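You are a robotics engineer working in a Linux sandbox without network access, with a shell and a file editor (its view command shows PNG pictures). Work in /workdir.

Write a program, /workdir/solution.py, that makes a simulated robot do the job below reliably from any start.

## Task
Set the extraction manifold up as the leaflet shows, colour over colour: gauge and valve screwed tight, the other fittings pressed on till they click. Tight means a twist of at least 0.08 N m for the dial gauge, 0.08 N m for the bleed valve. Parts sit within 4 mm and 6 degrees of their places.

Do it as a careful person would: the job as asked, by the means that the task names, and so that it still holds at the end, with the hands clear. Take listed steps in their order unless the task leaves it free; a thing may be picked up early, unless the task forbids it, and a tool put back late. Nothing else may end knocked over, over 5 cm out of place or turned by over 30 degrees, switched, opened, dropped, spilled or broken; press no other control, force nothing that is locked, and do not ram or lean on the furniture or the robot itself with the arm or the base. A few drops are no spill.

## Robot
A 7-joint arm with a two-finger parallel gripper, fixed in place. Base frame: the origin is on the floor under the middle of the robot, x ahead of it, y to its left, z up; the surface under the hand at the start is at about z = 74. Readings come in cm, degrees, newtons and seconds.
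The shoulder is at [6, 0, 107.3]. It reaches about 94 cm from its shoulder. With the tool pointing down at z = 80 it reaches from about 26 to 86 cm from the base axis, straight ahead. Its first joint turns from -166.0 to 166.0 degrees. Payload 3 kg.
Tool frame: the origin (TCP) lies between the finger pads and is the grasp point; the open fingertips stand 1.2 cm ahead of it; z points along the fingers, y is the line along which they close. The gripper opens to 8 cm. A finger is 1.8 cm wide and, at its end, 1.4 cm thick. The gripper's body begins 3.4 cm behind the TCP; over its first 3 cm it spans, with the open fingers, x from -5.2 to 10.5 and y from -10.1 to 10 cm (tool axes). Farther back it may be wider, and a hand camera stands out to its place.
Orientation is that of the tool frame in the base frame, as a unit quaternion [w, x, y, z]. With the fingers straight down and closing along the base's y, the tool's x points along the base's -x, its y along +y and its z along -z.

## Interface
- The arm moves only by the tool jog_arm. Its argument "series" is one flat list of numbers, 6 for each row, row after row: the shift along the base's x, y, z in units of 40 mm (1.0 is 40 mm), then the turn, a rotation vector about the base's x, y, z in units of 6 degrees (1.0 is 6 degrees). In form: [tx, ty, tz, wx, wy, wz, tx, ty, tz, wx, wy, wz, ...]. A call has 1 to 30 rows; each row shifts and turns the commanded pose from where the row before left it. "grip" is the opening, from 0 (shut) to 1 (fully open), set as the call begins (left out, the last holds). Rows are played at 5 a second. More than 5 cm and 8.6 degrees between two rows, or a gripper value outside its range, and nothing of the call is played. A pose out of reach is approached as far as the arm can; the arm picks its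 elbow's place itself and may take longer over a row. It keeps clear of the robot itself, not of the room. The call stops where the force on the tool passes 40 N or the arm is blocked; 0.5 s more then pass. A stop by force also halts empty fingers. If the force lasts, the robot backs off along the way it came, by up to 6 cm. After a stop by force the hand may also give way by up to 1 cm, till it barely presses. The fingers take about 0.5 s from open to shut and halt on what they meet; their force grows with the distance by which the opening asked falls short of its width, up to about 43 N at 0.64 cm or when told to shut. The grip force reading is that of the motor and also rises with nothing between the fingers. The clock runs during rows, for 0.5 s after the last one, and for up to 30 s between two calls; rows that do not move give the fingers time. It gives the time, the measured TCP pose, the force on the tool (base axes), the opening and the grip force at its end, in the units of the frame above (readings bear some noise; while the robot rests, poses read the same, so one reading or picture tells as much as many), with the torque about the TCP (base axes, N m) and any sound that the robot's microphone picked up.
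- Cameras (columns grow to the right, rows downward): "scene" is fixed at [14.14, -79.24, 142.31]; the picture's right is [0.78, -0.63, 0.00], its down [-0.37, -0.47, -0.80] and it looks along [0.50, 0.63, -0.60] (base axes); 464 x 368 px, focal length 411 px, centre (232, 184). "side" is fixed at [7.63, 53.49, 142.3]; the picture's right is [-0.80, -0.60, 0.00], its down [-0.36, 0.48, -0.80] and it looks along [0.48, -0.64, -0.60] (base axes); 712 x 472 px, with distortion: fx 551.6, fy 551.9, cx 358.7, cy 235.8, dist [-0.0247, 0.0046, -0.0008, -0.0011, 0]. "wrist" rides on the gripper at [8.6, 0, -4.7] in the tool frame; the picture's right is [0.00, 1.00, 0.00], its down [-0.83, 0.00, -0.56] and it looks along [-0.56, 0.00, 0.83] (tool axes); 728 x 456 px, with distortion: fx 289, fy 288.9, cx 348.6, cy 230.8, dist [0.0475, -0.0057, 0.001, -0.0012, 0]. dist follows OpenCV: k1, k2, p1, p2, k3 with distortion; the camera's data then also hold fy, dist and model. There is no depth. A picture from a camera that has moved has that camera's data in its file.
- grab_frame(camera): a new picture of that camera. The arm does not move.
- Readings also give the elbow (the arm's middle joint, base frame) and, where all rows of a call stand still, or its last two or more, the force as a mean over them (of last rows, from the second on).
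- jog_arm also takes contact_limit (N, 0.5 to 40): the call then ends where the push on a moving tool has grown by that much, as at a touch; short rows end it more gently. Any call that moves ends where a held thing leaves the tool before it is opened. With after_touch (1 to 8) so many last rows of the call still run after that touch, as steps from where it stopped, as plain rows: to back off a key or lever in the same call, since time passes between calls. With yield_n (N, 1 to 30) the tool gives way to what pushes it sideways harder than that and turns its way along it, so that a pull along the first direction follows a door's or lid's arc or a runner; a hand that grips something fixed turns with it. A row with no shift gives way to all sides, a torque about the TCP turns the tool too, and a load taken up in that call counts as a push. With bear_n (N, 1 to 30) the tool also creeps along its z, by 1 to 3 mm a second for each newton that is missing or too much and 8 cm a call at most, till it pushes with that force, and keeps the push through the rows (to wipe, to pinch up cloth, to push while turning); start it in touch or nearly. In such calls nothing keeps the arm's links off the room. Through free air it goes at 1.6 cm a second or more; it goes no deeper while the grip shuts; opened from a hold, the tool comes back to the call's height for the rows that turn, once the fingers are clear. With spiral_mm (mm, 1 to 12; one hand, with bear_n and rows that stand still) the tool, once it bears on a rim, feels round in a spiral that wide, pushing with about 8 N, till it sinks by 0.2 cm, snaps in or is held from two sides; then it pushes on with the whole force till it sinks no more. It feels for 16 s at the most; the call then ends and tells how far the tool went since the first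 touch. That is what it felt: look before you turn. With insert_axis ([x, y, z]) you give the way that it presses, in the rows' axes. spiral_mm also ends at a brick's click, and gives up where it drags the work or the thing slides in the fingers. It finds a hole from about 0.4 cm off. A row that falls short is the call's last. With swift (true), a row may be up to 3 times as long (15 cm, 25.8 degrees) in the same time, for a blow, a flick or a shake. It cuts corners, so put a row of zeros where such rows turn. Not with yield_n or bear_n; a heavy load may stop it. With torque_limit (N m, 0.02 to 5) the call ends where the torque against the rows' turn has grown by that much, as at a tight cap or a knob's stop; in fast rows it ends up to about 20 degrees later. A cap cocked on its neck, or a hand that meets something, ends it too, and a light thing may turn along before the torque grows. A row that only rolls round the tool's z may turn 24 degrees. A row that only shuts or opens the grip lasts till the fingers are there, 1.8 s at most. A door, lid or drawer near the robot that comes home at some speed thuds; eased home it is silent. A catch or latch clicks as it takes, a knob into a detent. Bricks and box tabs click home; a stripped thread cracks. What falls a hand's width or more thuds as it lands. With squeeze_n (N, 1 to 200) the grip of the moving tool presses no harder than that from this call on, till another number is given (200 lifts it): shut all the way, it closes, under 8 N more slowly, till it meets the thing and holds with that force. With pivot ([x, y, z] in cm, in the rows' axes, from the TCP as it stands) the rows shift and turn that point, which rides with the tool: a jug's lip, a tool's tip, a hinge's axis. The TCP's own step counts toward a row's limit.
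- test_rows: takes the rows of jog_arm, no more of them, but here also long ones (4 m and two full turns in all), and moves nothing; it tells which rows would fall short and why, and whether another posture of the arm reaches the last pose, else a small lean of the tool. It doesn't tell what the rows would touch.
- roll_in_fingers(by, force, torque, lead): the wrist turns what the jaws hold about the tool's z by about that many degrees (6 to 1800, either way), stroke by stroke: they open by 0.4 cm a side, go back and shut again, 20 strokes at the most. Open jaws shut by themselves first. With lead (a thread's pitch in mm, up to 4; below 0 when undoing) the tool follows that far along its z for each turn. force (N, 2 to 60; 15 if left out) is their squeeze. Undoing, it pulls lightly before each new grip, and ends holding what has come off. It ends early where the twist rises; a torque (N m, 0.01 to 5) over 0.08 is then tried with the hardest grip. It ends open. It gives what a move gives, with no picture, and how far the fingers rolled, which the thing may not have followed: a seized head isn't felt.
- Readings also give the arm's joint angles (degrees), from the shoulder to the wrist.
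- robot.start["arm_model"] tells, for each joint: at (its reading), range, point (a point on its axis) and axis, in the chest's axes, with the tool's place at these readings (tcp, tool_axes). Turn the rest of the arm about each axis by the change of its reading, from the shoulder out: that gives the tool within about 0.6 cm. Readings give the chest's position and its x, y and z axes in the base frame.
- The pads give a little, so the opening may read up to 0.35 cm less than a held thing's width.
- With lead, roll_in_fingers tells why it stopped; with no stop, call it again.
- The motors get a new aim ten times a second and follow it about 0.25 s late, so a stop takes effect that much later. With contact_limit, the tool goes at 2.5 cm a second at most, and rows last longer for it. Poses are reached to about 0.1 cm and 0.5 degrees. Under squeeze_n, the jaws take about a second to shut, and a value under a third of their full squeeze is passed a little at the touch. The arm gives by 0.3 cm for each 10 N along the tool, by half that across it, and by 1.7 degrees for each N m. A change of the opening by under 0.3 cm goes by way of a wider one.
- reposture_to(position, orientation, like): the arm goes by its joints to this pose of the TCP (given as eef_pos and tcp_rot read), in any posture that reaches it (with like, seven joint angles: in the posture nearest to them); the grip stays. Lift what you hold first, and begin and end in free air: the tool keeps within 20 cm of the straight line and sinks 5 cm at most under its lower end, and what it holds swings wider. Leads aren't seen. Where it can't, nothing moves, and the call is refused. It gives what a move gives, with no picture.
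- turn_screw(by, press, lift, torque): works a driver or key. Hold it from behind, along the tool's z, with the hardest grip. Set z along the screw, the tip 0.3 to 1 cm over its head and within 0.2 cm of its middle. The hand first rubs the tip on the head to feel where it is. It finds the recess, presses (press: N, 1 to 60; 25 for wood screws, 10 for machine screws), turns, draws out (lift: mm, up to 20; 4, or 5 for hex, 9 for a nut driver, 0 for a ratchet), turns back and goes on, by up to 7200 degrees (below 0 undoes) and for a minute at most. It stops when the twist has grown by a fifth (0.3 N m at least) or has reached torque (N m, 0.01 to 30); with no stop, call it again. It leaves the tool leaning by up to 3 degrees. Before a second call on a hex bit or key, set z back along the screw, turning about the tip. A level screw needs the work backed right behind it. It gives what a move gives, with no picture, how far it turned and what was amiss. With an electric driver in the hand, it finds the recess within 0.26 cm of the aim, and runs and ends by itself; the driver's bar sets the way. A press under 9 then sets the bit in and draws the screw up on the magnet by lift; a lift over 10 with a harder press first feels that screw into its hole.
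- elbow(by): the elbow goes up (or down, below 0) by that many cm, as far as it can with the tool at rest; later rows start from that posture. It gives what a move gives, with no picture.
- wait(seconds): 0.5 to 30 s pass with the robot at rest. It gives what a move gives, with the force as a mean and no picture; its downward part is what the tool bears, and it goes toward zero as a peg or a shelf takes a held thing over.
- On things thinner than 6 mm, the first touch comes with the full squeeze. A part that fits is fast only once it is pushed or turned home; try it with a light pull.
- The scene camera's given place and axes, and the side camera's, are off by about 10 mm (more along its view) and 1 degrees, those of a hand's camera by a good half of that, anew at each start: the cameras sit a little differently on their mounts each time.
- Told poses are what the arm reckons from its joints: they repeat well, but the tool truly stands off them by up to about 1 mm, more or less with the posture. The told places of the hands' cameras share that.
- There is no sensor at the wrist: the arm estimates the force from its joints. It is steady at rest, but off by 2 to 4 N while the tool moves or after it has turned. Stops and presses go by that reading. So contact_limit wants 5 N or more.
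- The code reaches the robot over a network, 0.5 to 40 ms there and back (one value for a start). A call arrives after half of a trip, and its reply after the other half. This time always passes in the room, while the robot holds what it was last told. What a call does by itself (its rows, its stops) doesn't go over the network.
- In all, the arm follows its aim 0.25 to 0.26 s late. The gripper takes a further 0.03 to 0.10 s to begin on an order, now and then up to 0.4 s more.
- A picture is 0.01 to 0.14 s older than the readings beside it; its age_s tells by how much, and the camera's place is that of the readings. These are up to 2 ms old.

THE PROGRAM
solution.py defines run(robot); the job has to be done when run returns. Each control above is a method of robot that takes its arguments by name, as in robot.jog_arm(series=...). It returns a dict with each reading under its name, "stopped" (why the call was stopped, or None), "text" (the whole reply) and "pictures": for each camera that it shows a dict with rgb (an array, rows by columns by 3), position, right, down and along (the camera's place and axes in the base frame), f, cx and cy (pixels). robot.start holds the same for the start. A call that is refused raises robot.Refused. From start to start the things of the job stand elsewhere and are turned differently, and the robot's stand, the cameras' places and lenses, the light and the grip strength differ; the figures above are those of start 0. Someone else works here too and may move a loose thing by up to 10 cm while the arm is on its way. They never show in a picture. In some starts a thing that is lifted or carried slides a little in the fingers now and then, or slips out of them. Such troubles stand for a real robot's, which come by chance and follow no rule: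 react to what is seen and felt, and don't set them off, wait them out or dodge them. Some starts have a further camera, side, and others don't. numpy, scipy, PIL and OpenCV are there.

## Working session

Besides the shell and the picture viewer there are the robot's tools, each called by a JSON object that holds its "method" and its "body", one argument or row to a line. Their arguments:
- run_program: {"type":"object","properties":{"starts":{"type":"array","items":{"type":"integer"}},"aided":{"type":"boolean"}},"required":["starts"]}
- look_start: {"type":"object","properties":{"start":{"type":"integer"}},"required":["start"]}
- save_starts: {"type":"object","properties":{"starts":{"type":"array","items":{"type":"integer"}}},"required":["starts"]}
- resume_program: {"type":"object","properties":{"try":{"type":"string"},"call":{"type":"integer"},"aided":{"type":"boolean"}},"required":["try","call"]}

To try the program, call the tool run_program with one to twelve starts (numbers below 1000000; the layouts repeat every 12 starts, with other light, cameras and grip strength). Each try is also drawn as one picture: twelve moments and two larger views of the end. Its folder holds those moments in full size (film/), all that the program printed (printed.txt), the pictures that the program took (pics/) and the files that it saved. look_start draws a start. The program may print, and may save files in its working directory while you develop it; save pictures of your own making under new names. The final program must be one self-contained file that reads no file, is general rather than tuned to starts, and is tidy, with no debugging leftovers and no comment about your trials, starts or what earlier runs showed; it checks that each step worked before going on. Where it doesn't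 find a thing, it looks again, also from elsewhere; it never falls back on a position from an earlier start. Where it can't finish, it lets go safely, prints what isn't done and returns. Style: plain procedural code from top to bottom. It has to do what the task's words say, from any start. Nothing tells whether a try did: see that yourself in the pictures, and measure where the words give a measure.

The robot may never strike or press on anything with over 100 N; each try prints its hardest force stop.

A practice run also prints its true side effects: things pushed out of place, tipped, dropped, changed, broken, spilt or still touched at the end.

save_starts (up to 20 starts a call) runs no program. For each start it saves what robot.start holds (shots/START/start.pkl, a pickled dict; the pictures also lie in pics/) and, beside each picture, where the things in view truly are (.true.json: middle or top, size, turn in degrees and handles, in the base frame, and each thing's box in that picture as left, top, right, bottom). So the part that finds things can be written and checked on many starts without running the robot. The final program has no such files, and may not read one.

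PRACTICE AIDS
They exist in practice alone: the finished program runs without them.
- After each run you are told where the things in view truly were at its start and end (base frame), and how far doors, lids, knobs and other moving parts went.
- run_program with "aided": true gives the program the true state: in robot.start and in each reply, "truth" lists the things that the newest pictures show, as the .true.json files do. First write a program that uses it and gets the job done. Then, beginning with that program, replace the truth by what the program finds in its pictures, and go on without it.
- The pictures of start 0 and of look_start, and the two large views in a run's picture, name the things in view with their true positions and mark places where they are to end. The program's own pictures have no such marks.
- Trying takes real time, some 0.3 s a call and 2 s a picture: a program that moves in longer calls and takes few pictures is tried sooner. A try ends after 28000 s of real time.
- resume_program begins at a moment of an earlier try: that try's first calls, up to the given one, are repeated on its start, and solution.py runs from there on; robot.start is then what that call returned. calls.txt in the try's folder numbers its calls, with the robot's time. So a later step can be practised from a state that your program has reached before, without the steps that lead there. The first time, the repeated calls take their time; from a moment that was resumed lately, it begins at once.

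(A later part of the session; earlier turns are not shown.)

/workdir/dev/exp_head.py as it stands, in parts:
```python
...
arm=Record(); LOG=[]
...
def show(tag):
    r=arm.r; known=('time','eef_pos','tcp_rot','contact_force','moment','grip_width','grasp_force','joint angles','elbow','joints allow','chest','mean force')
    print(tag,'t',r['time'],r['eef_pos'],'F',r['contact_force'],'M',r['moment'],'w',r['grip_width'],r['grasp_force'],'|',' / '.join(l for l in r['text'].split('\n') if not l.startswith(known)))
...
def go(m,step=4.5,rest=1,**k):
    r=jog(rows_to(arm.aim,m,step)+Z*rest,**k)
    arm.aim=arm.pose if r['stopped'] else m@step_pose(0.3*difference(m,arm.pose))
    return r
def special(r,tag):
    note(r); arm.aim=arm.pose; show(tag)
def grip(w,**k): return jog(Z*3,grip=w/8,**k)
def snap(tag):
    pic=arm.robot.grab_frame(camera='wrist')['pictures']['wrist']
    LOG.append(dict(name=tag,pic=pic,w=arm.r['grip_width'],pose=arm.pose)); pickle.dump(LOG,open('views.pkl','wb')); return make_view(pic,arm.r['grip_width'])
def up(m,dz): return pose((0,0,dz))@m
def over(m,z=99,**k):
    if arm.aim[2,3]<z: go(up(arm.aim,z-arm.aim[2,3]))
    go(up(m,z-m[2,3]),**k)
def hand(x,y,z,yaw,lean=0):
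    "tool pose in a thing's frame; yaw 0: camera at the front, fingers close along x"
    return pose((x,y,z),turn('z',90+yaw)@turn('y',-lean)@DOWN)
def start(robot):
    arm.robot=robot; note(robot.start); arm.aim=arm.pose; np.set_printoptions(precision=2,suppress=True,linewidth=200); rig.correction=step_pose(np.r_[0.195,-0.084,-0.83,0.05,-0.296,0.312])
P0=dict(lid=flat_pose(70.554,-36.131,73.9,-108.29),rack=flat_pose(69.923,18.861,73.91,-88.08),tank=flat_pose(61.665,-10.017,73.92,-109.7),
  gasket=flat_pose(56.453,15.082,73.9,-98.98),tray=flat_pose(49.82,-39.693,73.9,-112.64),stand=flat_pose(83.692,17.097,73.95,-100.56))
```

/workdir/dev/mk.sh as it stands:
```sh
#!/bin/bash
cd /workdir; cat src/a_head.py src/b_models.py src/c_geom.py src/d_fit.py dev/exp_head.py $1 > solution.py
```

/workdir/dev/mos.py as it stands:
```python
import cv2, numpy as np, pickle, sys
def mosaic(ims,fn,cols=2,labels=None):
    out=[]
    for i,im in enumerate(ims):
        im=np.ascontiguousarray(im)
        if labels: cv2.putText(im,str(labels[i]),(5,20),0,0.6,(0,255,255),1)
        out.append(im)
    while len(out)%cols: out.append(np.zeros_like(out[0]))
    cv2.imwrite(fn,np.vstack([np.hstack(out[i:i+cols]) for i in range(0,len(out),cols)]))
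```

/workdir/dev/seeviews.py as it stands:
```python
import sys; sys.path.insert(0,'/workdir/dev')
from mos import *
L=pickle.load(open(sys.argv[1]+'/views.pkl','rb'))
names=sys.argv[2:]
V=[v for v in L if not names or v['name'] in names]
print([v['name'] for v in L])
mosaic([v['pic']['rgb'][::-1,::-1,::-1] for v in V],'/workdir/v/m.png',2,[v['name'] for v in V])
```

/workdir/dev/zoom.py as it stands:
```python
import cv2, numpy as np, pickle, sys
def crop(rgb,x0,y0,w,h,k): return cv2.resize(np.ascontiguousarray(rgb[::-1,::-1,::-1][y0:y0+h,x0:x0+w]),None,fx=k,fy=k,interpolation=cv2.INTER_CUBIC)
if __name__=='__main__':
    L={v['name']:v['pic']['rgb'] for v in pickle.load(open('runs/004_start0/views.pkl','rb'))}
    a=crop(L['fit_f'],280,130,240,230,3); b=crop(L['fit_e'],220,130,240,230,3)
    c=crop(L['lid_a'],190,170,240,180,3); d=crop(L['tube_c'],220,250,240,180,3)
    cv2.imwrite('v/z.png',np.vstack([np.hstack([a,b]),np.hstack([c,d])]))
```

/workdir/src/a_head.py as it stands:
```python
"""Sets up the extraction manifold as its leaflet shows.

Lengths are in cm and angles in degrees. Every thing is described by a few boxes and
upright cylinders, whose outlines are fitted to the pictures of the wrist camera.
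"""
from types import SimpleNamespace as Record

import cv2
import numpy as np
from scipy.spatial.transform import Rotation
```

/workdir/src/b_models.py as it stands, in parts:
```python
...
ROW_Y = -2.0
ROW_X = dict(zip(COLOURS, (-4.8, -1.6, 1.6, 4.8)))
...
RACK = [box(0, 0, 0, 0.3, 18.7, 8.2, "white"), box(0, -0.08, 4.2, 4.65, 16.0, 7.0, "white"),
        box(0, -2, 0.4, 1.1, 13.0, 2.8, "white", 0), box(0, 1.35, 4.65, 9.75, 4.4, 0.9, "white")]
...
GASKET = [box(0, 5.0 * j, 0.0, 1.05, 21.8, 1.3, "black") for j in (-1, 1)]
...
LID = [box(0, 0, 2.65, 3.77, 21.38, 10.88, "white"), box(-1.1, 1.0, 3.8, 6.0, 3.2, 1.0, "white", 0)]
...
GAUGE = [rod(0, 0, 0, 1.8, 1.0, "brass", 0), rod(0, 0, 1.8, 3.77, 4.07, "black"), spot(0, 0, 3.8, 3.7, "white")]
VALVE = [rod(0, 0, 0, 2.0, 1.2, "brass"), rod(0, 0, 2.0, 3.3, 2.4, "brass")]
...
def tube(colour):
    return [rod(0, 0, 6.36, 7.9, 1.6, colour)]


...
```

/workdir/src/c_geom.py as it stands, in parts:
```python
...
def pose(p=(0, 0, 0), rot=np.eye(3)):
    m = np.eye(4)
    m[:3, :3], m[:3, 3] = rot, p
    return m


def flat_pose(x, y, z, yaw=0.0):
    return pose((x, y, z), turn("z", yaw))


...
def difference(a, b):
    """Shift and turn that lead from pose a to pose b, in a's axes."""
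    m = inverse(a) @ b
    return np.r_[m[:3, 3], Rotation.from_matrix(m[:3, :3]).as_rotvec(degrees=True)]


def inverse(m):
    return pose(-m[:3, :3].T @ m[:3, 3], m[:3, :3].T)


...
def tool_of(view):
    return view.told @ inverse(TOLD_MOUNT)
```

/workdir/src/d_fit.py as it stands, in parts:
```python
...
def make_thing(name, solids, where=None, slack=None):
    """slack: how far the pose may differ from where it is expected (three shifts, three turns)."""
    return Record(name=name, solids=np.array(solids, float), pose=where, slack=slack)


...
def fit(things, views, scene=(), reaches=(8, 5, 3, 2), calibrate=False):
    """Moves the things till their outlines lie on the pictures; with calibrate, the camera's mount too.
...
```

View /workdir/v/m.png

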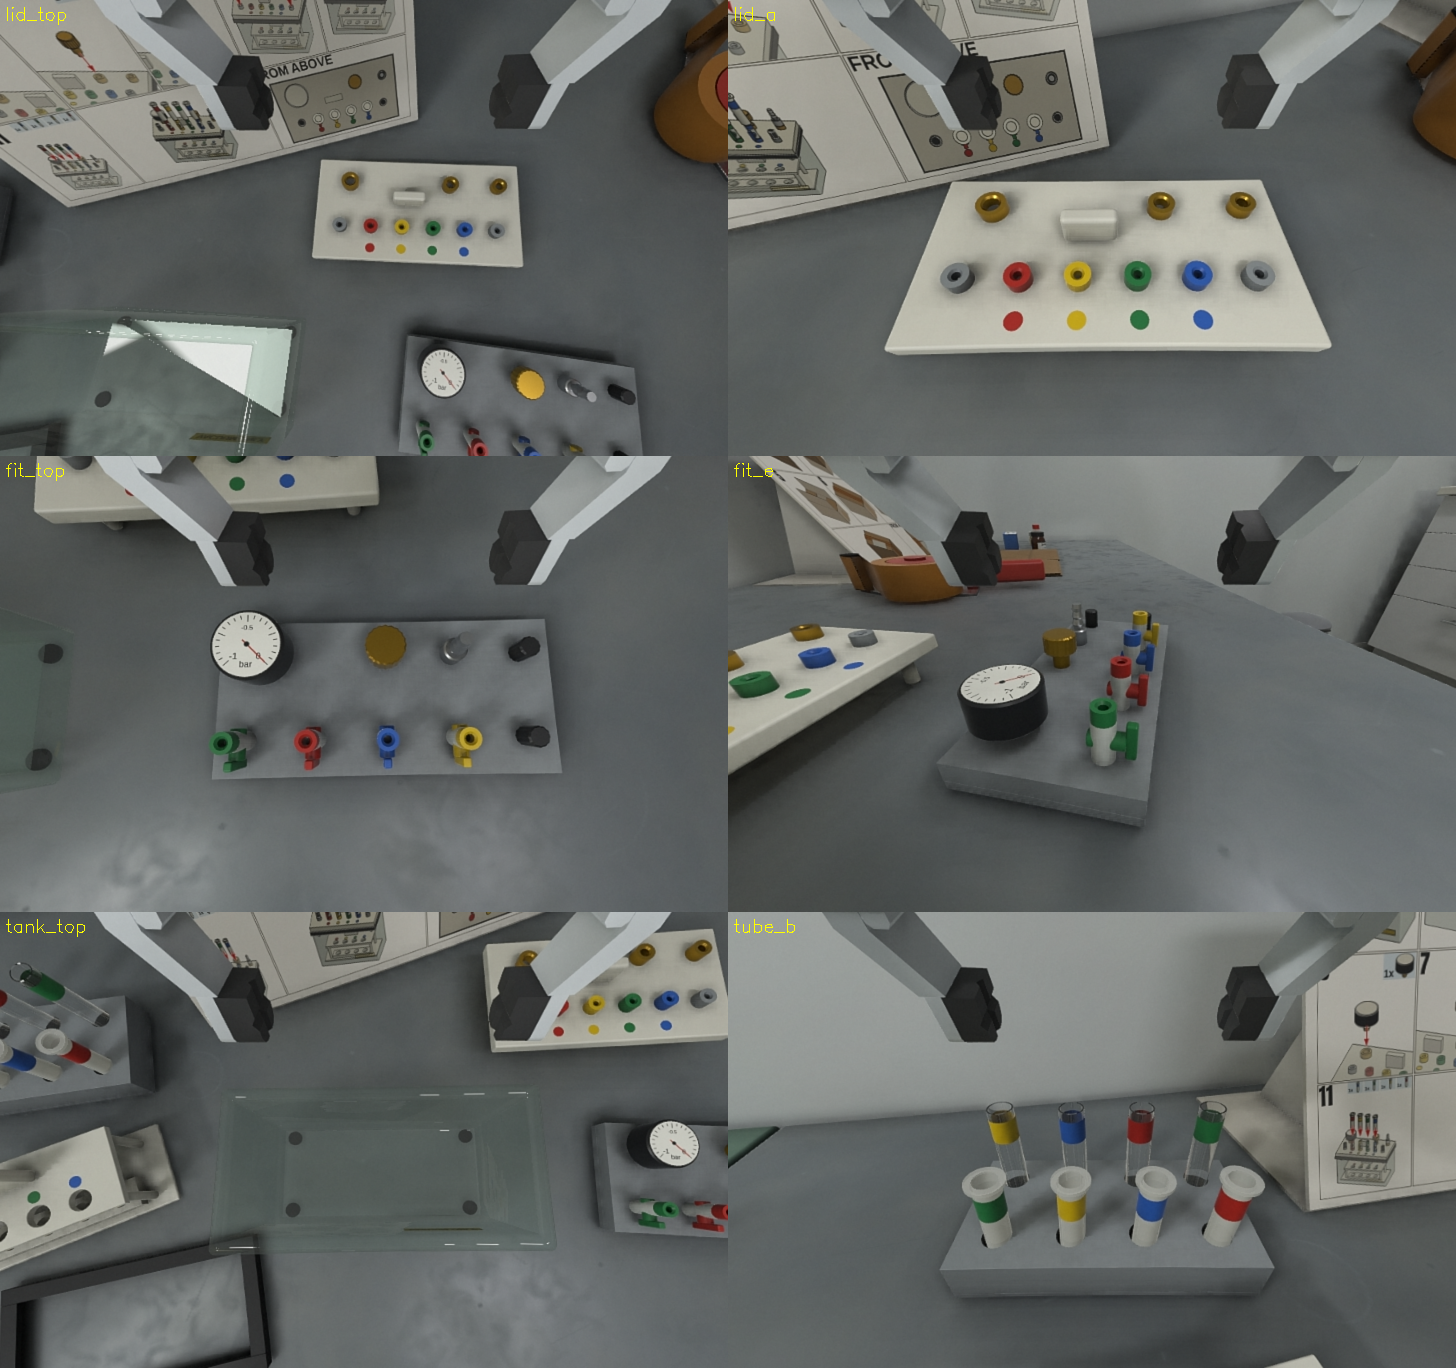

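```bash
cd /workdir; cat > dev/e4.py <<'E'
def run(robot):
    start(robot)
    rack=make_thing('rack',RACK,P0['tank']@flat_pose(0,0,1.0),(1,1,0.1,0.1,0.1,3))
    go(P0['tank']@hand(0,0,19,0)); fit([rack],[snap('rack')]); print('rack',difference(P0['tank'],rack.pose),rack.support)
    for c,x,lean in [('red',2.2,4),('green',6.6,0),('blue',-2.2,10),('yellow',-6.6,15)]:
        t=P0['stand']@flat_pose(x,2.4,0.6,0)
        g=hand(0,0,8.2,0,lean); m=t@g
        over(m,97,grip=2.8/8); go(up(m,4)); snap(c+'_pre'); go(m,1.5); show(c+' at'); print(difference(m,arm.pose),arm.r['joint angles'])
        grip(0,squeeze_n=20); show('grip'); snap(c+'_grip'); go(up(m,3.5),1.0); show('lift')
        d=rack.pose@flat_pose(ROW_X[c],ROW_Y,0.3,0)@g
        over(d,97); go(up(d,5.5),2); v=snap(c+'_over'); show('over')
        tb=make_thing('tube',tube(c),tool_of(v)@inverse(g),(0.1,0.05,0.1,1,1,0.01))
        fit([rack,tb],[v]); print('rack',difference(P0['tank'],rack.pose),rack.support,'tube',difference(tool_of(v)@inverse(g),tb.pose),tb.support)
        d=rack.pose@flat_pose(ROW_X[c],ROW_Y,0.3,0)@g
        go(up(d,4.8)); go(up(d,0.45),0.3,contact_limit=6); show('down'); print('   ',difference(d@inverse(g),arm.pose@inverse(g))); snap(c+'_down')
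        grip(1.9); show('open'); go(up(arm.aim,4),1.0); show('up'); snap(c+'_after')
    go(P0['tank']@hand(0,0,19,0),grip=1); fit([rack],[snap('rack2')]); print('rack',difference(P0['tank'],rack.pose),rack.support)
    g=hand(0,-5.0,1.4,-90); m=P0['gasket']@g
    over(m,97,grip=3/8); go(up(m,4)); snap('gas_pre'); go(m,1.0,contact_limit=8); show('gasket at'); grip(0,squeeze_n=200); show('grip'); snap('gas_grip')
    go(up(m,4),1); show('lift'); v=snap('gas_lift')
    gk=make_thing('gasket',GASKET,tool_of(v)@inverse(g),(0.3,0.3,0.3,3,3,3)); fit([gk],[v]); print(difference(tool_of(v)@inverse(g),gk.pose),gk.support,gk.doubt)
    d=P0['tank']@flat_pose(0,0,11.0)@g
    over(d,92); snap('gas_over'); go(up(d,1.5),1); snap('gas_near'); go(up(d,-0.6),0.2,contact_limit=6); show('down'); print(difference(d@inverse(g),arm.pose@inverse(g))); snap('gas_down')
    grip(2.5); show('open'); go(up(arm.aim,6),1.5); snap('gas_after'); go(P0['tank']@hand(0,0,24,0),grip=1); v=snap('gas_top')
    gk=make_thing('gasket',GASKET,P0['tank']@flat_pose(0,0,11.0),(0.3,0.3,0.5,3,3,3)); fit([gk],[v]); print(difference(P0['tank'],gk.pose),gk.support,gk.doubt)
E
bash dev/mk.sh dev/e4.py
```

```text
(no output)
```

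{"method": "resume_program", "body": {
  "try": "005_start0",
  "call": 40
}}

```text
start 0: the program ran to its end; ended at 168 s after 97 calls; force stops 0; side effects: none; picture: runs/008_start0/film.png
truly, at the start (base frame, cm): manifold tank middle [61.6, -10.0, 79.7], turned -110.0 degrees; collection rack middle [69.9, 18.8, 78.9], turned -88.0 degrees; tank gasket middle [56.4, 15.0, 74.5], turned -99.0 degrees; manifold lid middle [70.5, -36.2, 77.0], turned -108.0 degrees; red banded tube middle [85.6, 14.4, 78.9], turned -101.0 degrees; yellow banded tube middle [87.2, 23.1, 78.9], turned -101.0 degrees; green banded tube middle [84.8, 10.1, 78.9], turned -101.0 degrees; blue banded tube middle [86.4, 18.8, 78.9], turned -101.0 degrees; dial gauge middle [55.3, -33.6, 77.1], turned -113.0 degrees; bleed valve middle [52.3, -40.8, 76.9], turned -113.0 degrees; hose nipple middle [50.6, -44.8, 77.4], turned -113.0 degrees; port stopper middle [43.9, -46.8, 76.5], turned -113.0 degrees; port stopper middle [48.9, -48.9, 76.5], turned -113.0 degrees; red stopcock middle [48.6, -34.5, 77.2], turned -113.0 degrees; yellow stopcock middle [45.2, -42.6, 77.2], turned -113.0 degrees; green stopcock middle [50.3, -30.4, 77.2], turned -113.0 degrees
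truly, at the end (base frame, cm): manifold tank middle [61.6, -10.0, 79.7], turned -110.0 degrees; collection rack middle [61.7, -9.9, 79.9], turned -110.0 degrees; tank gasket middle [61.5, -10.0, 85.3], turned -110.0 degrees; manifold lid middle [70.5, -36.2, 77.0], turned -108.0 degrees; red banded tube middle [61.4, -4.8, 79.7], turned -107.0 degrees; yellow banded tube middle [60.4, -7.8, 79.7], turned -110.0 degrees; green banded tube middle [59.2, -10.6, 79.7], turned -109.0 degrees; blue banded tube middle [58.2, -13.7, 79.7], turned -110.0 degrees; dial gauge middle [55.3, -33.6, 77.1], turned -113.0 degrees; bleed valve middle [52.3, -40.8, 76.9], turned -113.0 degrees; hose nipple middle [50.6, -44.8, 77.4], turned -113.0 degrees; port stopper middle [43.9, -46.8, 76.5], turned -113.0 degrees; port stopper middle [48.9, -48.9, 76.5], turned -113.0 degrees; red stopcock middle [48.6, -34.5, 77.2], turned -113.0 degrees; yellow stopcock middle [45.2, -42.6, 77.2], turned -113.0 degrees; green stopcock middle [50.3, -30.4, 77.2], turned -113.0 degrees
 w 2.75 0.1 | 
[-0.01 -0.02 -0.01 -0.32  0.12  0.18] [17.0, 69.2, -6.7, 46.6, 2.7, 55.3, 24.4]
grip t 101.4 [86.46, 18.8, 82.75] F [-0.1, -0.4, 0.8] M [0.07, -0.1, -0.13] w 1.56 16.7 | 
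lift t 103.1 [86.47, 18.78, 86.22] F [0.7, 0.7, 0.5] M [-0.11, 0.04, -0.1] w 1.56 15.7 | 
over t 109.1 [58.28, -13.91, 88.94] F [-0.1, 1.3, 0.4] M [-0.13, -0.14, -0.07] w 1.56 16.4 | 
rack [0.01 0.06 0.96 0.09 0.02 0.37] 0.6151079136690647 tube [-0.02 -0.   -0.01  0.07 -0.2  -0.  ] 0.625
down t 114.0 [58.27, -13.91, 83.9] F [1.3, 1.4, 1.1] M [0.12, 0.24, -0.15] w 1.56 16.3 | 
    [ 0.01  0.06  0.52  0.17 -0.13  0.01]
open t 115.7 [58.23, -13.86, 83.84] F [1.1, 1.1, 1.5] M [0.19, 0.24, -0.16] w 1.94 0.1 | 
up t 117.3 [58.2, -13.84, 87.8] F [1.4, 0.0, 0.6] M [0.23, 0.09, 0.02] w 1.94 0.0 | 
yellow at t 124.6 [87.3, 23.16, 82.8] F [0.1, 1.2, 0.6] M [-0.01, 0.0, 0.0] w 2.84 0.0 | 
[-0.05  0.02 -0.04 -0.06 -0.24 -0.25] [20.8, 73.4, -8.9, 40.4, 1.4, 53.0, 28.8]
grip t 126.3 [87.3, 23.14, 82.83] F [0.3, 0.7, 3.5] M [-0.08, 0.12, 0.03] w 1.56 16.8 | 
lift t 128.0 [87.3, 23.2, 86.22] F [1.7, -0.4, 0.0] M [0.09, 0.18, 0.02] w 1.56 17.0 | 
over t 134.1 [60.41, -7.8, 88.82] F [1.1, 0.5, 0.6] M [0.21, 0.1, 0.1] w 1.56 17.3 | 
rack [-0.18  0.08  0.99  0.1  -0.01  0.02] 0.5 tube [-0.01 -0.01 -0.04  0.27 -0.11  0.  ] 0.4117647058823529
down t 138.9 [60.48, -7.66, 83.85] F [1.6, -0.2, 1.9] M [0.05, 0.24, -0.13] w 1.56 16.9 | 
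    [-0.01 -0.01  0.44 -0.25 -0.22  0.02]
open t 140.1 [60.47, -7.65, 83.85] F [1.7, 1.0, 2.0] M [-0.09, 0.3, -0.19] w 1.85 0.1 | 
up t 141.7 [60.47, -7.66, 87.89] F [1.4, 1.0, -0.2] M [-0.26, 0.32, 0.03] w 1.85 0.0 | 
rack [-0.2   0.06  0.98  0.14  0.   -0.01] 0.6752136752136753
gasket at t 150.7 [51.51, 15.84, 75.3] F [1.9, -1.2, 0.6] M [0.01, 0.22, -0.15] w 3.04 0.1 | 
grip t 152.0 [51.51, 15.85, 75.29] F [0.5, 0.6, 1.5] M [-0.12, 0.1, -0.05] w 1.21 43.2 | 
lift t 153.9 [51.48, 15.82, 79.3] F [-0.6, -0.5, -0.6] M [0.11, 0.07, -0.01] w 1.21 43.8 | 
[0.   0.06 0.04 0.31 0.01 0.11] 0.6333333333333333 [0.3  0.01 0.02 0.27 0.19 0.08]
down t 161.5 [57.02, -8.36, 86.73] F [-1.0, 1.8, 1.3] M [-0.13, -0.05, 0.07] w 1.19 43.1 | stopped in row 8: the force on the tool changed by as much as was asked; the commanded pose now lies on the row's line, as far along as the tool got
[ 0.01  0.07  0.42  0.09 -0.07  0.  ]
open t 162.8 [57.02, -8.36, 86.73] F [-0.1, 1.1, 0.6] M [-0.05, -0.06, 0.04] w 2.48 0.1 | 
[-0.01 -0.1  10.79 -0.03 -0.03  0.  ] 0.656 [0.03 0.01 0.01 0.16 0.26 0.09]
```

```bash
cd /workdir; head -24 runs/008_start0/printed.txt; python3 dev/seeviews.py runs/008_start0 blue_down yellow_over gas_lift gas_over gas_down gas_top >/dev/null
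```

```text
rack [0.06 0.02 1.   0.03 0.   0.46] 0.8893617021276595
red at t 52.6 [85.69, 14.47, 82.78] F [0.6, 1.1, -2.0] M [-0.01, 0.03, -0.23] w 2.81 0.1 | 
[-0.05 -0.02 -0.03 -0.12  0.21  0.12] [13.3, 69.2, -6.0, 44.8, 4.8, 62.6, 19.9]
grip t 54.3 [85.69, 14.47, 82.77] F [0.9, 1.8, -1.4] M [-0.08, 0.08, -0.25] w 1.56 16.8 | 
lift t 56.0 [85.69, 14.49, 86.24] F [0.9, 0.9, -1.0] M [0.12, 0.11, -0.21] w 1.56 16.5 | 
over t 61.4 [61.38, -4.89, 88.92] F [0.7, -0.7, -2.2] M [0.41, 0.29, -0.24] w 1.56 16.3 | 
rack [ 0.02  0.06  1.01  0.06 -0.01  0.41] 0.8282442748091603 tube [-0.02 -0.01 -0.04  0.4  -0.2  -0.  ] 0.6
down t 66.2 [61.44, -4.92, 83.92] F [-1.0, -0.5, 0.4] M [0.21, -0.35, 0.22] w 1.56 16.8 | 
    [ 0.04  0.05  0.49  0.01  0.01 -0.19]
open t 67.8 [61.43, -4.91, 83.93] F [-1.0, -0.2, -0.1] M [0.17, -0.33, 0.2] w 1.94 0.1 | 
up t 69.3 [61.42, -4.91, 87.88] F [-0.7, 0.0, -0.2] M [0.18, -0.19, -0.03] w 1.94 0.1 | 
green at t 75.9 [84.87, 10.13, 82.79] F [-1.9, 0.6, -0.7] M [-0.1, -0.3, 0.08] w 2.82 0.0 | 
[-0.03 -0.03 -0.04 -0.02 -0.23 -0.12] [10.4, 67.3, -6.4, 47.4, 6.4, 65.4, 15.8]
grip t 77.8 [84.87, 10.14, 82.8] F [-1.7, 0.9, -0.3] M [-0.13, -0.3, 0.09] w 1.56 18.1 | 
lift t 79.5 [84.88, 10.14, 86.28] F [-1.6, 0.7, 1.7] M [-0.23, -0.4, 0.07] w 1.56 17.9 | 
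over t 85.0 [59.35, -10.85, 88.92] F [-0.4, 0.5, 0.1] M [-0.1, -0.21, 0.19] w 1.56 17.7 | 
rack [ 0.03  0.03  0.98  0.07 -0.01  0.47] 0.7682926829268293 tube [-0.01 -0.02  0.03  0.92 -0.19  0.  ] 1.0
down t 89.9 [59.28, -10.93, 83.88] F [1.5, 1.3, 1.7] M [-0.06, 0.02, 0.05] w 1.56 18.0 | 
    [ 0.04  0.02  0.48 -0.05 -0.1  -0.22]
open t 91.3 [59.28, -10.92, 83.88] F [1.5, 1.3, 1.2] M [-0.07, 0.03, 0.03] w 1.85 0.1 | 
up t 92.8 [59.27, -10.89, 87.88] F [0.5, 0.6, 0.6] M [0.07, -0.09, -0.17] w 1.85 0.0 | 
blue at t 99.7 [86.46, 18.8, 82.76] F [-0.5, -0.3, 1.1] M [0.06, -0.13, -0.15] w 2.75 0.1 | 
[-0.01 -0.02 -0.01 -0.32  0.12  0.18] [17.0, 69.2, -6.7, 46.6, 2.7, 55.3, 24.4]
grip t 101.4 [86.46, 18.8, 82.75] F [-0.1, -0.4, 0.8] M [0.07, -0.1, -0.13] w 1.56 16.7 | 
```

View /workdir/v/m.png

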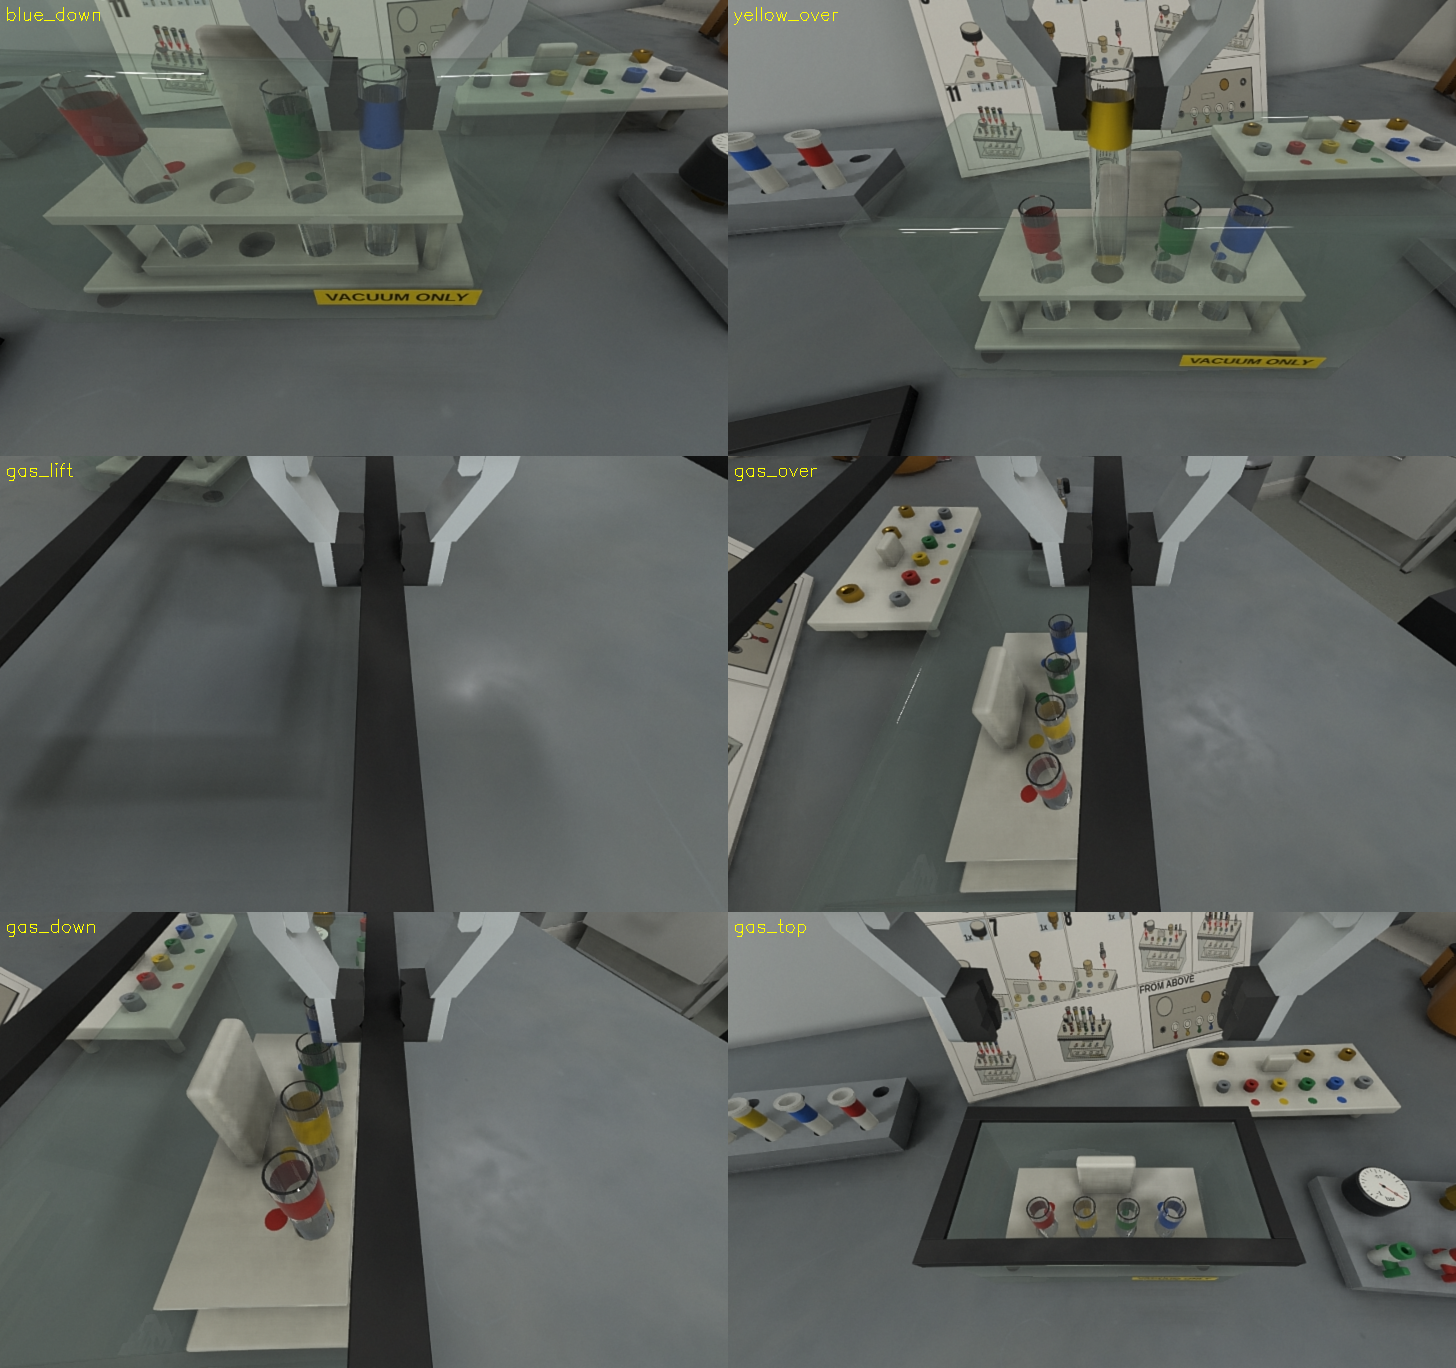

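```bash
cd /workdir; cat > dev/e5.py <<'E'
def run(robot):
    start(robot); FL=(1,1,0.1,0.1,0.1,3)
    go(P0['tank']@hand(0,-3,24,0),grip=1); v=snap('gas_top')
    gk=make_thing('gasket',GASKET,P0['tank']@flat_pose(0,0,10.8),(0.3,0.3,0.5,3,3,3)); fit([gk],[v]); print(difference(P0['tank'],gk.pose),gk.support,gk.doubt)
    g=hand(-1.1,1.0,5.25,-90); m=P0['lid']@g
    over(m,99,grip=3/8); go(up(m,5)); v=snap('lid_pre'); lid=make_thing('lid',LID,P0['lid'],FL); fit([lid],[v]); print('lid',difference(P0['lid'],lid.pose),lid.support)
    m=lid.pose@g; go(m,1.0,contact_limit=8); show('lid at'); print(difference(m,arm.pose)); grip(0,squeeze_n=200); show('grip'); snap('lid_grip')
    go(up(m,4),1); show('lift'); v=snap('lid_lift')
    lid.pose=tool_of(v)@inverse(g); lid.slack=(0.3,0.3,0.3,3,3,3); fit([lid],[v]); print(difference(tool_of(v)@inverse(g),lid.pose),lid.support,lid.doubt)
    g=inverse(lid.pose)@tool_of(v)
    seat=P0['tank']@flat_pose(0,0,11.8-2.6); d=seat@g
    over(d,96); v=snap('lid_over'); lid.pose=tool_of(v)@inverse(g); fit([lid],[v]); print(difference(tool_of(v)@inverse(g),lid.pose),lid.support,lid.doubt)
    go(up(d,3.2),1); snap('lid_near'); go(up(d,-0.6),0.3,contact_limit=8); show('down'); print(difference(seat,arm.pose@inverse(g))); snap('lid_down')
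    grip(2.5); show('open'); go(up(arm.aim,6),1.5); snap('lid_after'); go(seat@hand(0,0,12,0),grip=1); v=snap('lid_top')
    lid.pose=seat; fit([lid],[v]); print(difference(seat,lid.pose),lid.support,lid.doubt)
    for name,model,x,y,px,gz,w in [('gauge',GAUGE,-7.8,2.7,-7.2,3.1,5.5),('valve',VALVE,0,2.7,3.4,3.0,4)]:
        t=make_thing(name,model,P0['tray']@flat_pose(x,y,1.2),(0.3,0.3,0.1,0.3,0.3,0.01)); g=hand(0,0,gz,0)
        over(t.pose@g,99,grip=w/8); go(up(t.pose@g,4)); v=snap(name+'_pre'); fit([t],[v]); print(name,difference(P0['tray'],t.pose),t.support)
        m=t.pose@g; go(m,1,contact_limit=8); show('at'); grip(0,squeeze_n=30); show('grip'); go(up(m,3),1); show('lift')
        port=lid.pose@flat_pose(px,2.8,4.6); d=port@g
        over(d,99); go(up(d,2)); v=snap(name+'_over'); t.pose=tool_of(v)@inverse(g); t.slack=(0.1,0.1,0.1,1,1,0.01); fit([t,lid],[v])
        print('hand',difference(tool_of(v)@inverse(g),t.pose),t.support,'lid',difference(seat,lid.pose),lid.support)
        port=lid.pose@flat_pose(px,2.8,4.6); d=port@g
        go(up(d,0.4)); go(up(d,-1.5),0.2,contact_limit=6); show('down'); print(difference(port,arm.pose@inverse(g))); snap(name+'_down')
        for k in range(3):
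            r=robot.roll_in_fingers(by=720,force=15,torque=0.12,lead=1.0); special(r,'roll'); print(difference(port,arm.pose@inverse(g))); snap(name+'_roll%d'%k)
            if 'twist' in r['text']: break
        go(up(arm.aim,4),1); snap(name+'_after')
E
bash dev/mk.sh dev/e5.py
```

```text
(no output)
```

{"method": "resume_program", "body": {
  "try": "008_start0",
  "call": 97
}}

```text
start 0: the program ran to its end; ended at 387 s after 63 calls; force stops 0; side effects: none; picture: runs/009_start0/film.png
truly, at the start (base frame, cm): manifold tank middle [61.6, -10.0, 79.7], turned -110.0 degrees; collection rack middle [69.9, 18.8, 78.9], turned -88.0 degrees; tank gasket middle [56.4, 15.0, 74.5], turned -99.0 degrees; manifold lid middle [70.5, -36.2, 77.0], turned -108.0 degrees; red banded tube middle [85.6, 14.4, 78.9], turned -101.0 degrees; yellow banded tube middle [87.2, 23.1, 78.9], turned -101.0 degrees; green banded tube middle [84.8, 10.1, 78.9], turned -101.0 degrees; blue banded tube middle [86.4, 18.8, 78.9], turned -101.0 degrees; dial gauge middle [55.3, -33.6, 77.1], turned -113.0 degrees; bleed valve middle [52.3, -40.8, 76.9], turned -113.0 degrees; hose nipple middle [50.6, -44.8, 77.4], turned -113.0 degrees; port stopper middle [43.9, -46.8, 76.5], turned -113.0 degrees; port stopper middle [48.9, -48.9, 76.5], turned -113.0 degrees; red stopcock middle [48.6, -34.5, 77.2], turned -113.0 degrees; yellow stopcock middle [45.2, -42.6, 77.2], turned -113.0 degrees; green stopcock middle [50.3, -30.4, 77.2], turned -113.0 degrees
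truly, at the end (base frame, cm): manifold tank middle [61.6, -10.0, 79.7], turned -110.0 degrees; collection rack middle [61.7, -9.9, 79.9], turned -110.0 degrees; tank gasket middle [56.4, 15.0, 74.5], turned -99.0 degrees; manifold lid middle [61.6, -10.1, 85.9], turned -110.0 degrees; red banded tube middle [61.4, -4.8, 79.7], turned -110.0 degrees; yellow banded tube middle [87.2, 23.1, 78.9], turned -101.0 degrees; green banded tube middle [59.2, -10.8, 79.7], turned -109.0 degrees; blue banded tube middle [58.2, -13.7, 79.7], turned -110.0 degrees; dial gauge middle [66.7, -4.3, 88.6], turned -103.0 degrees; bleed valve middle [63.1, -14.3, 88.4], turned -110.0 degrees; hose nipple middle [50.6, -44.8, 77.4], turned -113.0 degrees; port stopper middle [43.9, -46.8, 76.5], turned -113.0 degrees; port stopper middle [48.9, -48.9, 76.5], turned -113.0 degrees; red stopcock middle [48.6, -34.5, 77.2], turned -113.0 degrees; yellow stopcock middle [45.2, -42.6, 77.2], turned -113.0 degrees; green stopcock middle [50.3, -30.4, 77.2], turned -113.0 degrees
's line, as far along as the tool got
[-0.03  0.06  0.31  0.01  0.07  0.26]
open t 141.9 [62.92, -9.31, 88.81] F [-0.3, 1.4, -0.9] M [-0.15, -0.02, -0.01] w 2.48 0.1 | 
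[-0.1   0.04 -0.37 -0.03  0.06 -0.47] 0.9498680738786279 [0.01 0.01 0.01 0.15 0.07 0.05]
gauge [-7.79  2.71  1.23 -0.02  0.02  0.  ] 0.9247311827956989
at t 154.6 [55.34, -33.5, 78.26] F [0.0, -0.6, 0.1] M [-0.11, 0.08, -0.15] w 5.49 0.2 | 
grip t 156.3 [55.32, -33.5, 78.24] F [-0.4, -0.1, -0.1] M [-0.15, 0.02, -0.17] w 4.05 25.8 | 
lift t 158.4 [55.3, -33.55, 81.25] F [-0.5, -0.2, -2.3] M [-0.11, -0.02, -0.15] w 4.05 26.2 | 
hand [-0.04 -0.04 -0.04 -0.26  0.08  0.  ] 1.0 lid [-0.04  0.06 -0.3  -0.16 -0.25 -0.44] 0.9283387622149837
down t 166.3 [66.83, -4.21, 90.08] F [-0.4, -1.0, -0.7] M [0.09, -0.08, -0.07] w 4.05 26.4 | stopped in row 6: the force on the tool changed by as much as was asked; the commanded pose now lies on the row's line, as far along as the tool got
[ 0.04 -0.02 -0.4   0.11 -0.11  0.1 ]
roll t 221.0 [66.74, -4.11, 89.92] F [-1.0, 0.2, 0.1] M [0.03, -0.35, 0.08] w 6.19 0.0 | fingers rolled: 720.0 / strokes: 6
[ 0.   -0.17 -0.56 -0.4  -0.55 -1.29]
roll t 261.1 [66.67, -4.12, 89.85] F [-2.1, 2.2, 1.4] M [-0.4, -0.62, 0.17] w 6.26 0.0 | fingers rolled: 345.0 / strokes: 5 / stopped: the twist at the wrist rose to the torque asked for
[ 0.05 -0.25 -0.63 -1.12 -0.23 59.91]
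valve [-0.02  2.74  1.2   0.    0.   -0.  ] 0.7288135593220338
at t 272.1 [52.34, -40.73, 78.15] F [1.3, -0.2, 0.3] M [-0.16, 0.17, -0.03] w 4.03 0.0 | 
grip t 274.1 [52.34, -40.74, 78.13] F [1.2, -0.1, -0.1] M [-0.2, 0.18, -0.01] w 2.31 26.4 | 
lift t 275.4 [52.3, -40.78, 81.08] F [0.4, 1.0, -1.0] M [-0.13, 0.08, 0.08] w 2.31 25.8 | 
hand [-0.04  0.05 -0.01 -0.2  -0.14  0.  ] 0.6136363636363636 lid [-0.07 -0.01 -0.33 -0.35  0.13  0.63] 0.8067632850241546
down t 283.2 [63.25, -14.12, 89.96] F [0.8, -0.6, 0.2] M [0.13, 0.08, -0.13] w 2.31 25.8 | stopped in row 7: the force on the tool changed by as much as was asked; the commanded pose now lies on the row's line, as far along as the tool got
[ 0.02  0.01 -0.4  -0.01 -0.08 -0.15]
roll t 346.3 [63.15, -14.25, 90.1] F [1.2, 0.6, -0.6] M [0.07, 0.2, -0.07] w 5.75 0.1 | fingers rolled: 720.0 / strokes: 6
[ 0.18 -0.06 -0.26 -0.34 -0.13 -2.49]
roll t 384.9 [63.08, -14.26, 90.13] F [-1.7, -0.8, 0.3] M [0.14, -0.21, 0.04] w 3.72 0.0 | fingers rolled: 340.0 / strokes: 5 / stopped: the twist at the wrist rose to the torque asked for
[ 0.23 -0.13 -0.23 -0.69 -0.32 51.12]
```

```bash
cd /workdir; head -12 runs/009_start0/printed.txt; tail -3 runs/008_start0/calls.txt; python3 dev/seeviews.py runs/009_start0 lid_over lid_down gauge_over gauge_roll1 valve_over valve_after >/dev/null
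```

```text
[ 0.07  0.06 10.54  2.21  0.67  0.14] 0.09504132231404959 [0.16 0.1  0.19 1.   1.11 0.56]
lid [-0.02  0.    0.    0.01  0.05  0.01] 0.8983050847457628
lid at t 129.0 [71.84, -35.44, 79.81] F [-1.5, -0.6, -0.6] M [-0.14, -0.17, -0.05] w 2.99 0.2 | stopped in row 6: the force on the tool changed by as much as was asked; the commanded pose now lies on the row's line, as far along as the tool got
[-0.06  0.   -0.66  0.19  0.09  0.11]
grip t 130.3 [71.83, -35.41, 79.83] F [-1.1, 0.5, -1.7] M [-0.14, -0.19, -0.14] w 0.99 41.9 | 
lift t 131.9 [71.89, -35.43, 83.13] F [-0.8, -1.0, -3.6] M [0.13, -0.18, -0.01] w 0.99 42.8 | 
[ 0.04  0.22 -0.14  1.12  0.27  0.93] 0.06666666666666667 [0.09 0.07 0.18 0.83 1.35 0.47]
[-0.03 -0.08 -0.53 -0.98 -0.14 -1.02] 0.7276995305164319 [0.01 0.02 0.01 0.16 0.07 0.08]
down t 140.5 [62.96, -9.23, 88.8] F [0.5, 1.6, -3.6] M [-0.12, -0.16, 0.13] w 0.99 43.1 | stopped in row 12: the force on the tool changed by as much as was asked; the commanded pose now lies on the row's line, as far along as the tool got
[-0.03  0.06  0.31  0.01  0.07  0.26]
open t 141.9 [62.92, -9.31, 88.81] F [-0.3, 1.4, -0.9] M [-0.15, -0.02, -0.01] w 2.48 0.1 | 
[-0.1   0.04 -0.37 -0.03  0.06 -0.47] 0.9498680738786279 [0.01 0.01 0.01 0.15 0.07 0.05]
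135 164.3 s grab_frame
136 167.6 s jog_arm
137 167.6 s grab_frame
```

View /workdir/v/m.png

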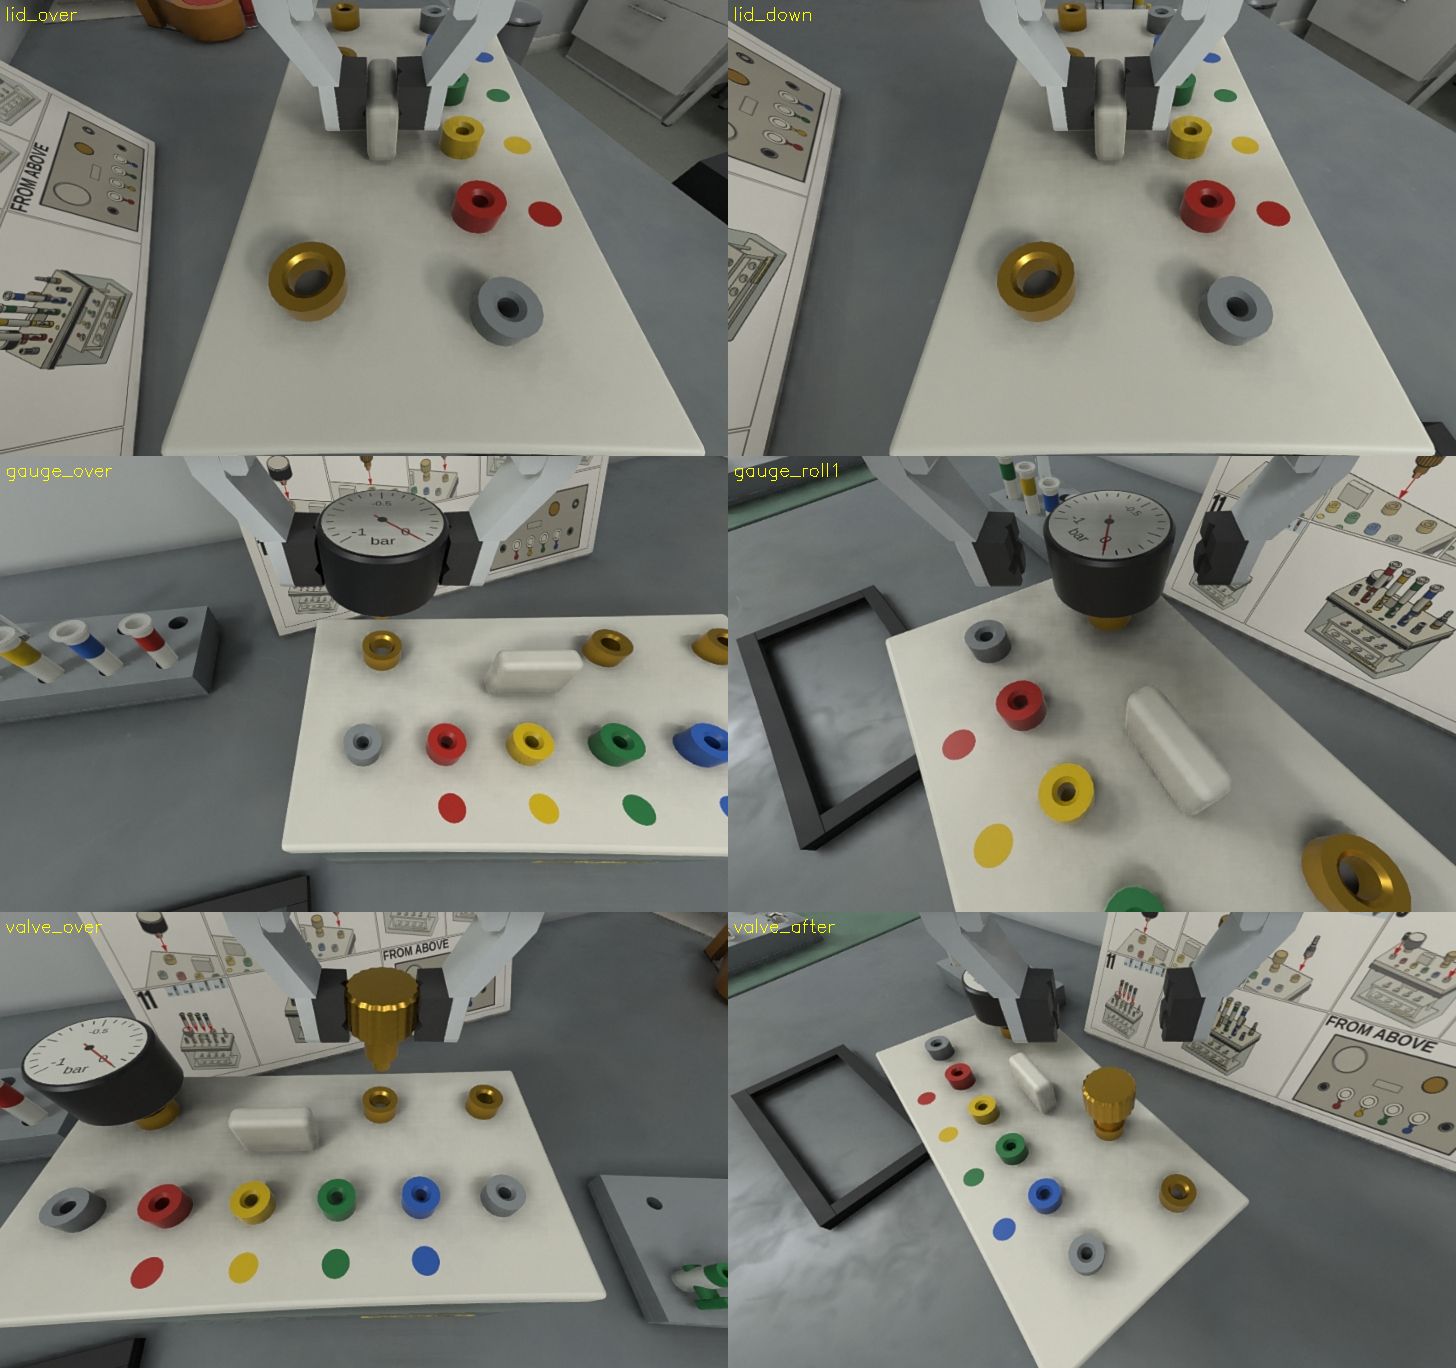

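```bash
cd /workdir; cat > /tmp/z.py <<'E'
import sys; sys.path.insert(0,'dev')
from zoom import *
L={v['name']:v['pic']['rgb'] for v in pickle.load(open('runs/004_start0/views.pkl','rb'))}
a=crop(L['fit_top'],20,0,370,90,4); b=crop(L['fit_e'],0,140,370,140,4); c=crop(L['fit_f'],358,100,370,140,4)
cv2.imwrite('v/z.png',np.vstack([a,b,c]))
E
python3 /tmp/z.py; python3 dev/seeviews.py runs/004_start0 lid_b lid_c lid_d gas_a gas_b tank_c >/dev/null
```

```text
(no output)
```

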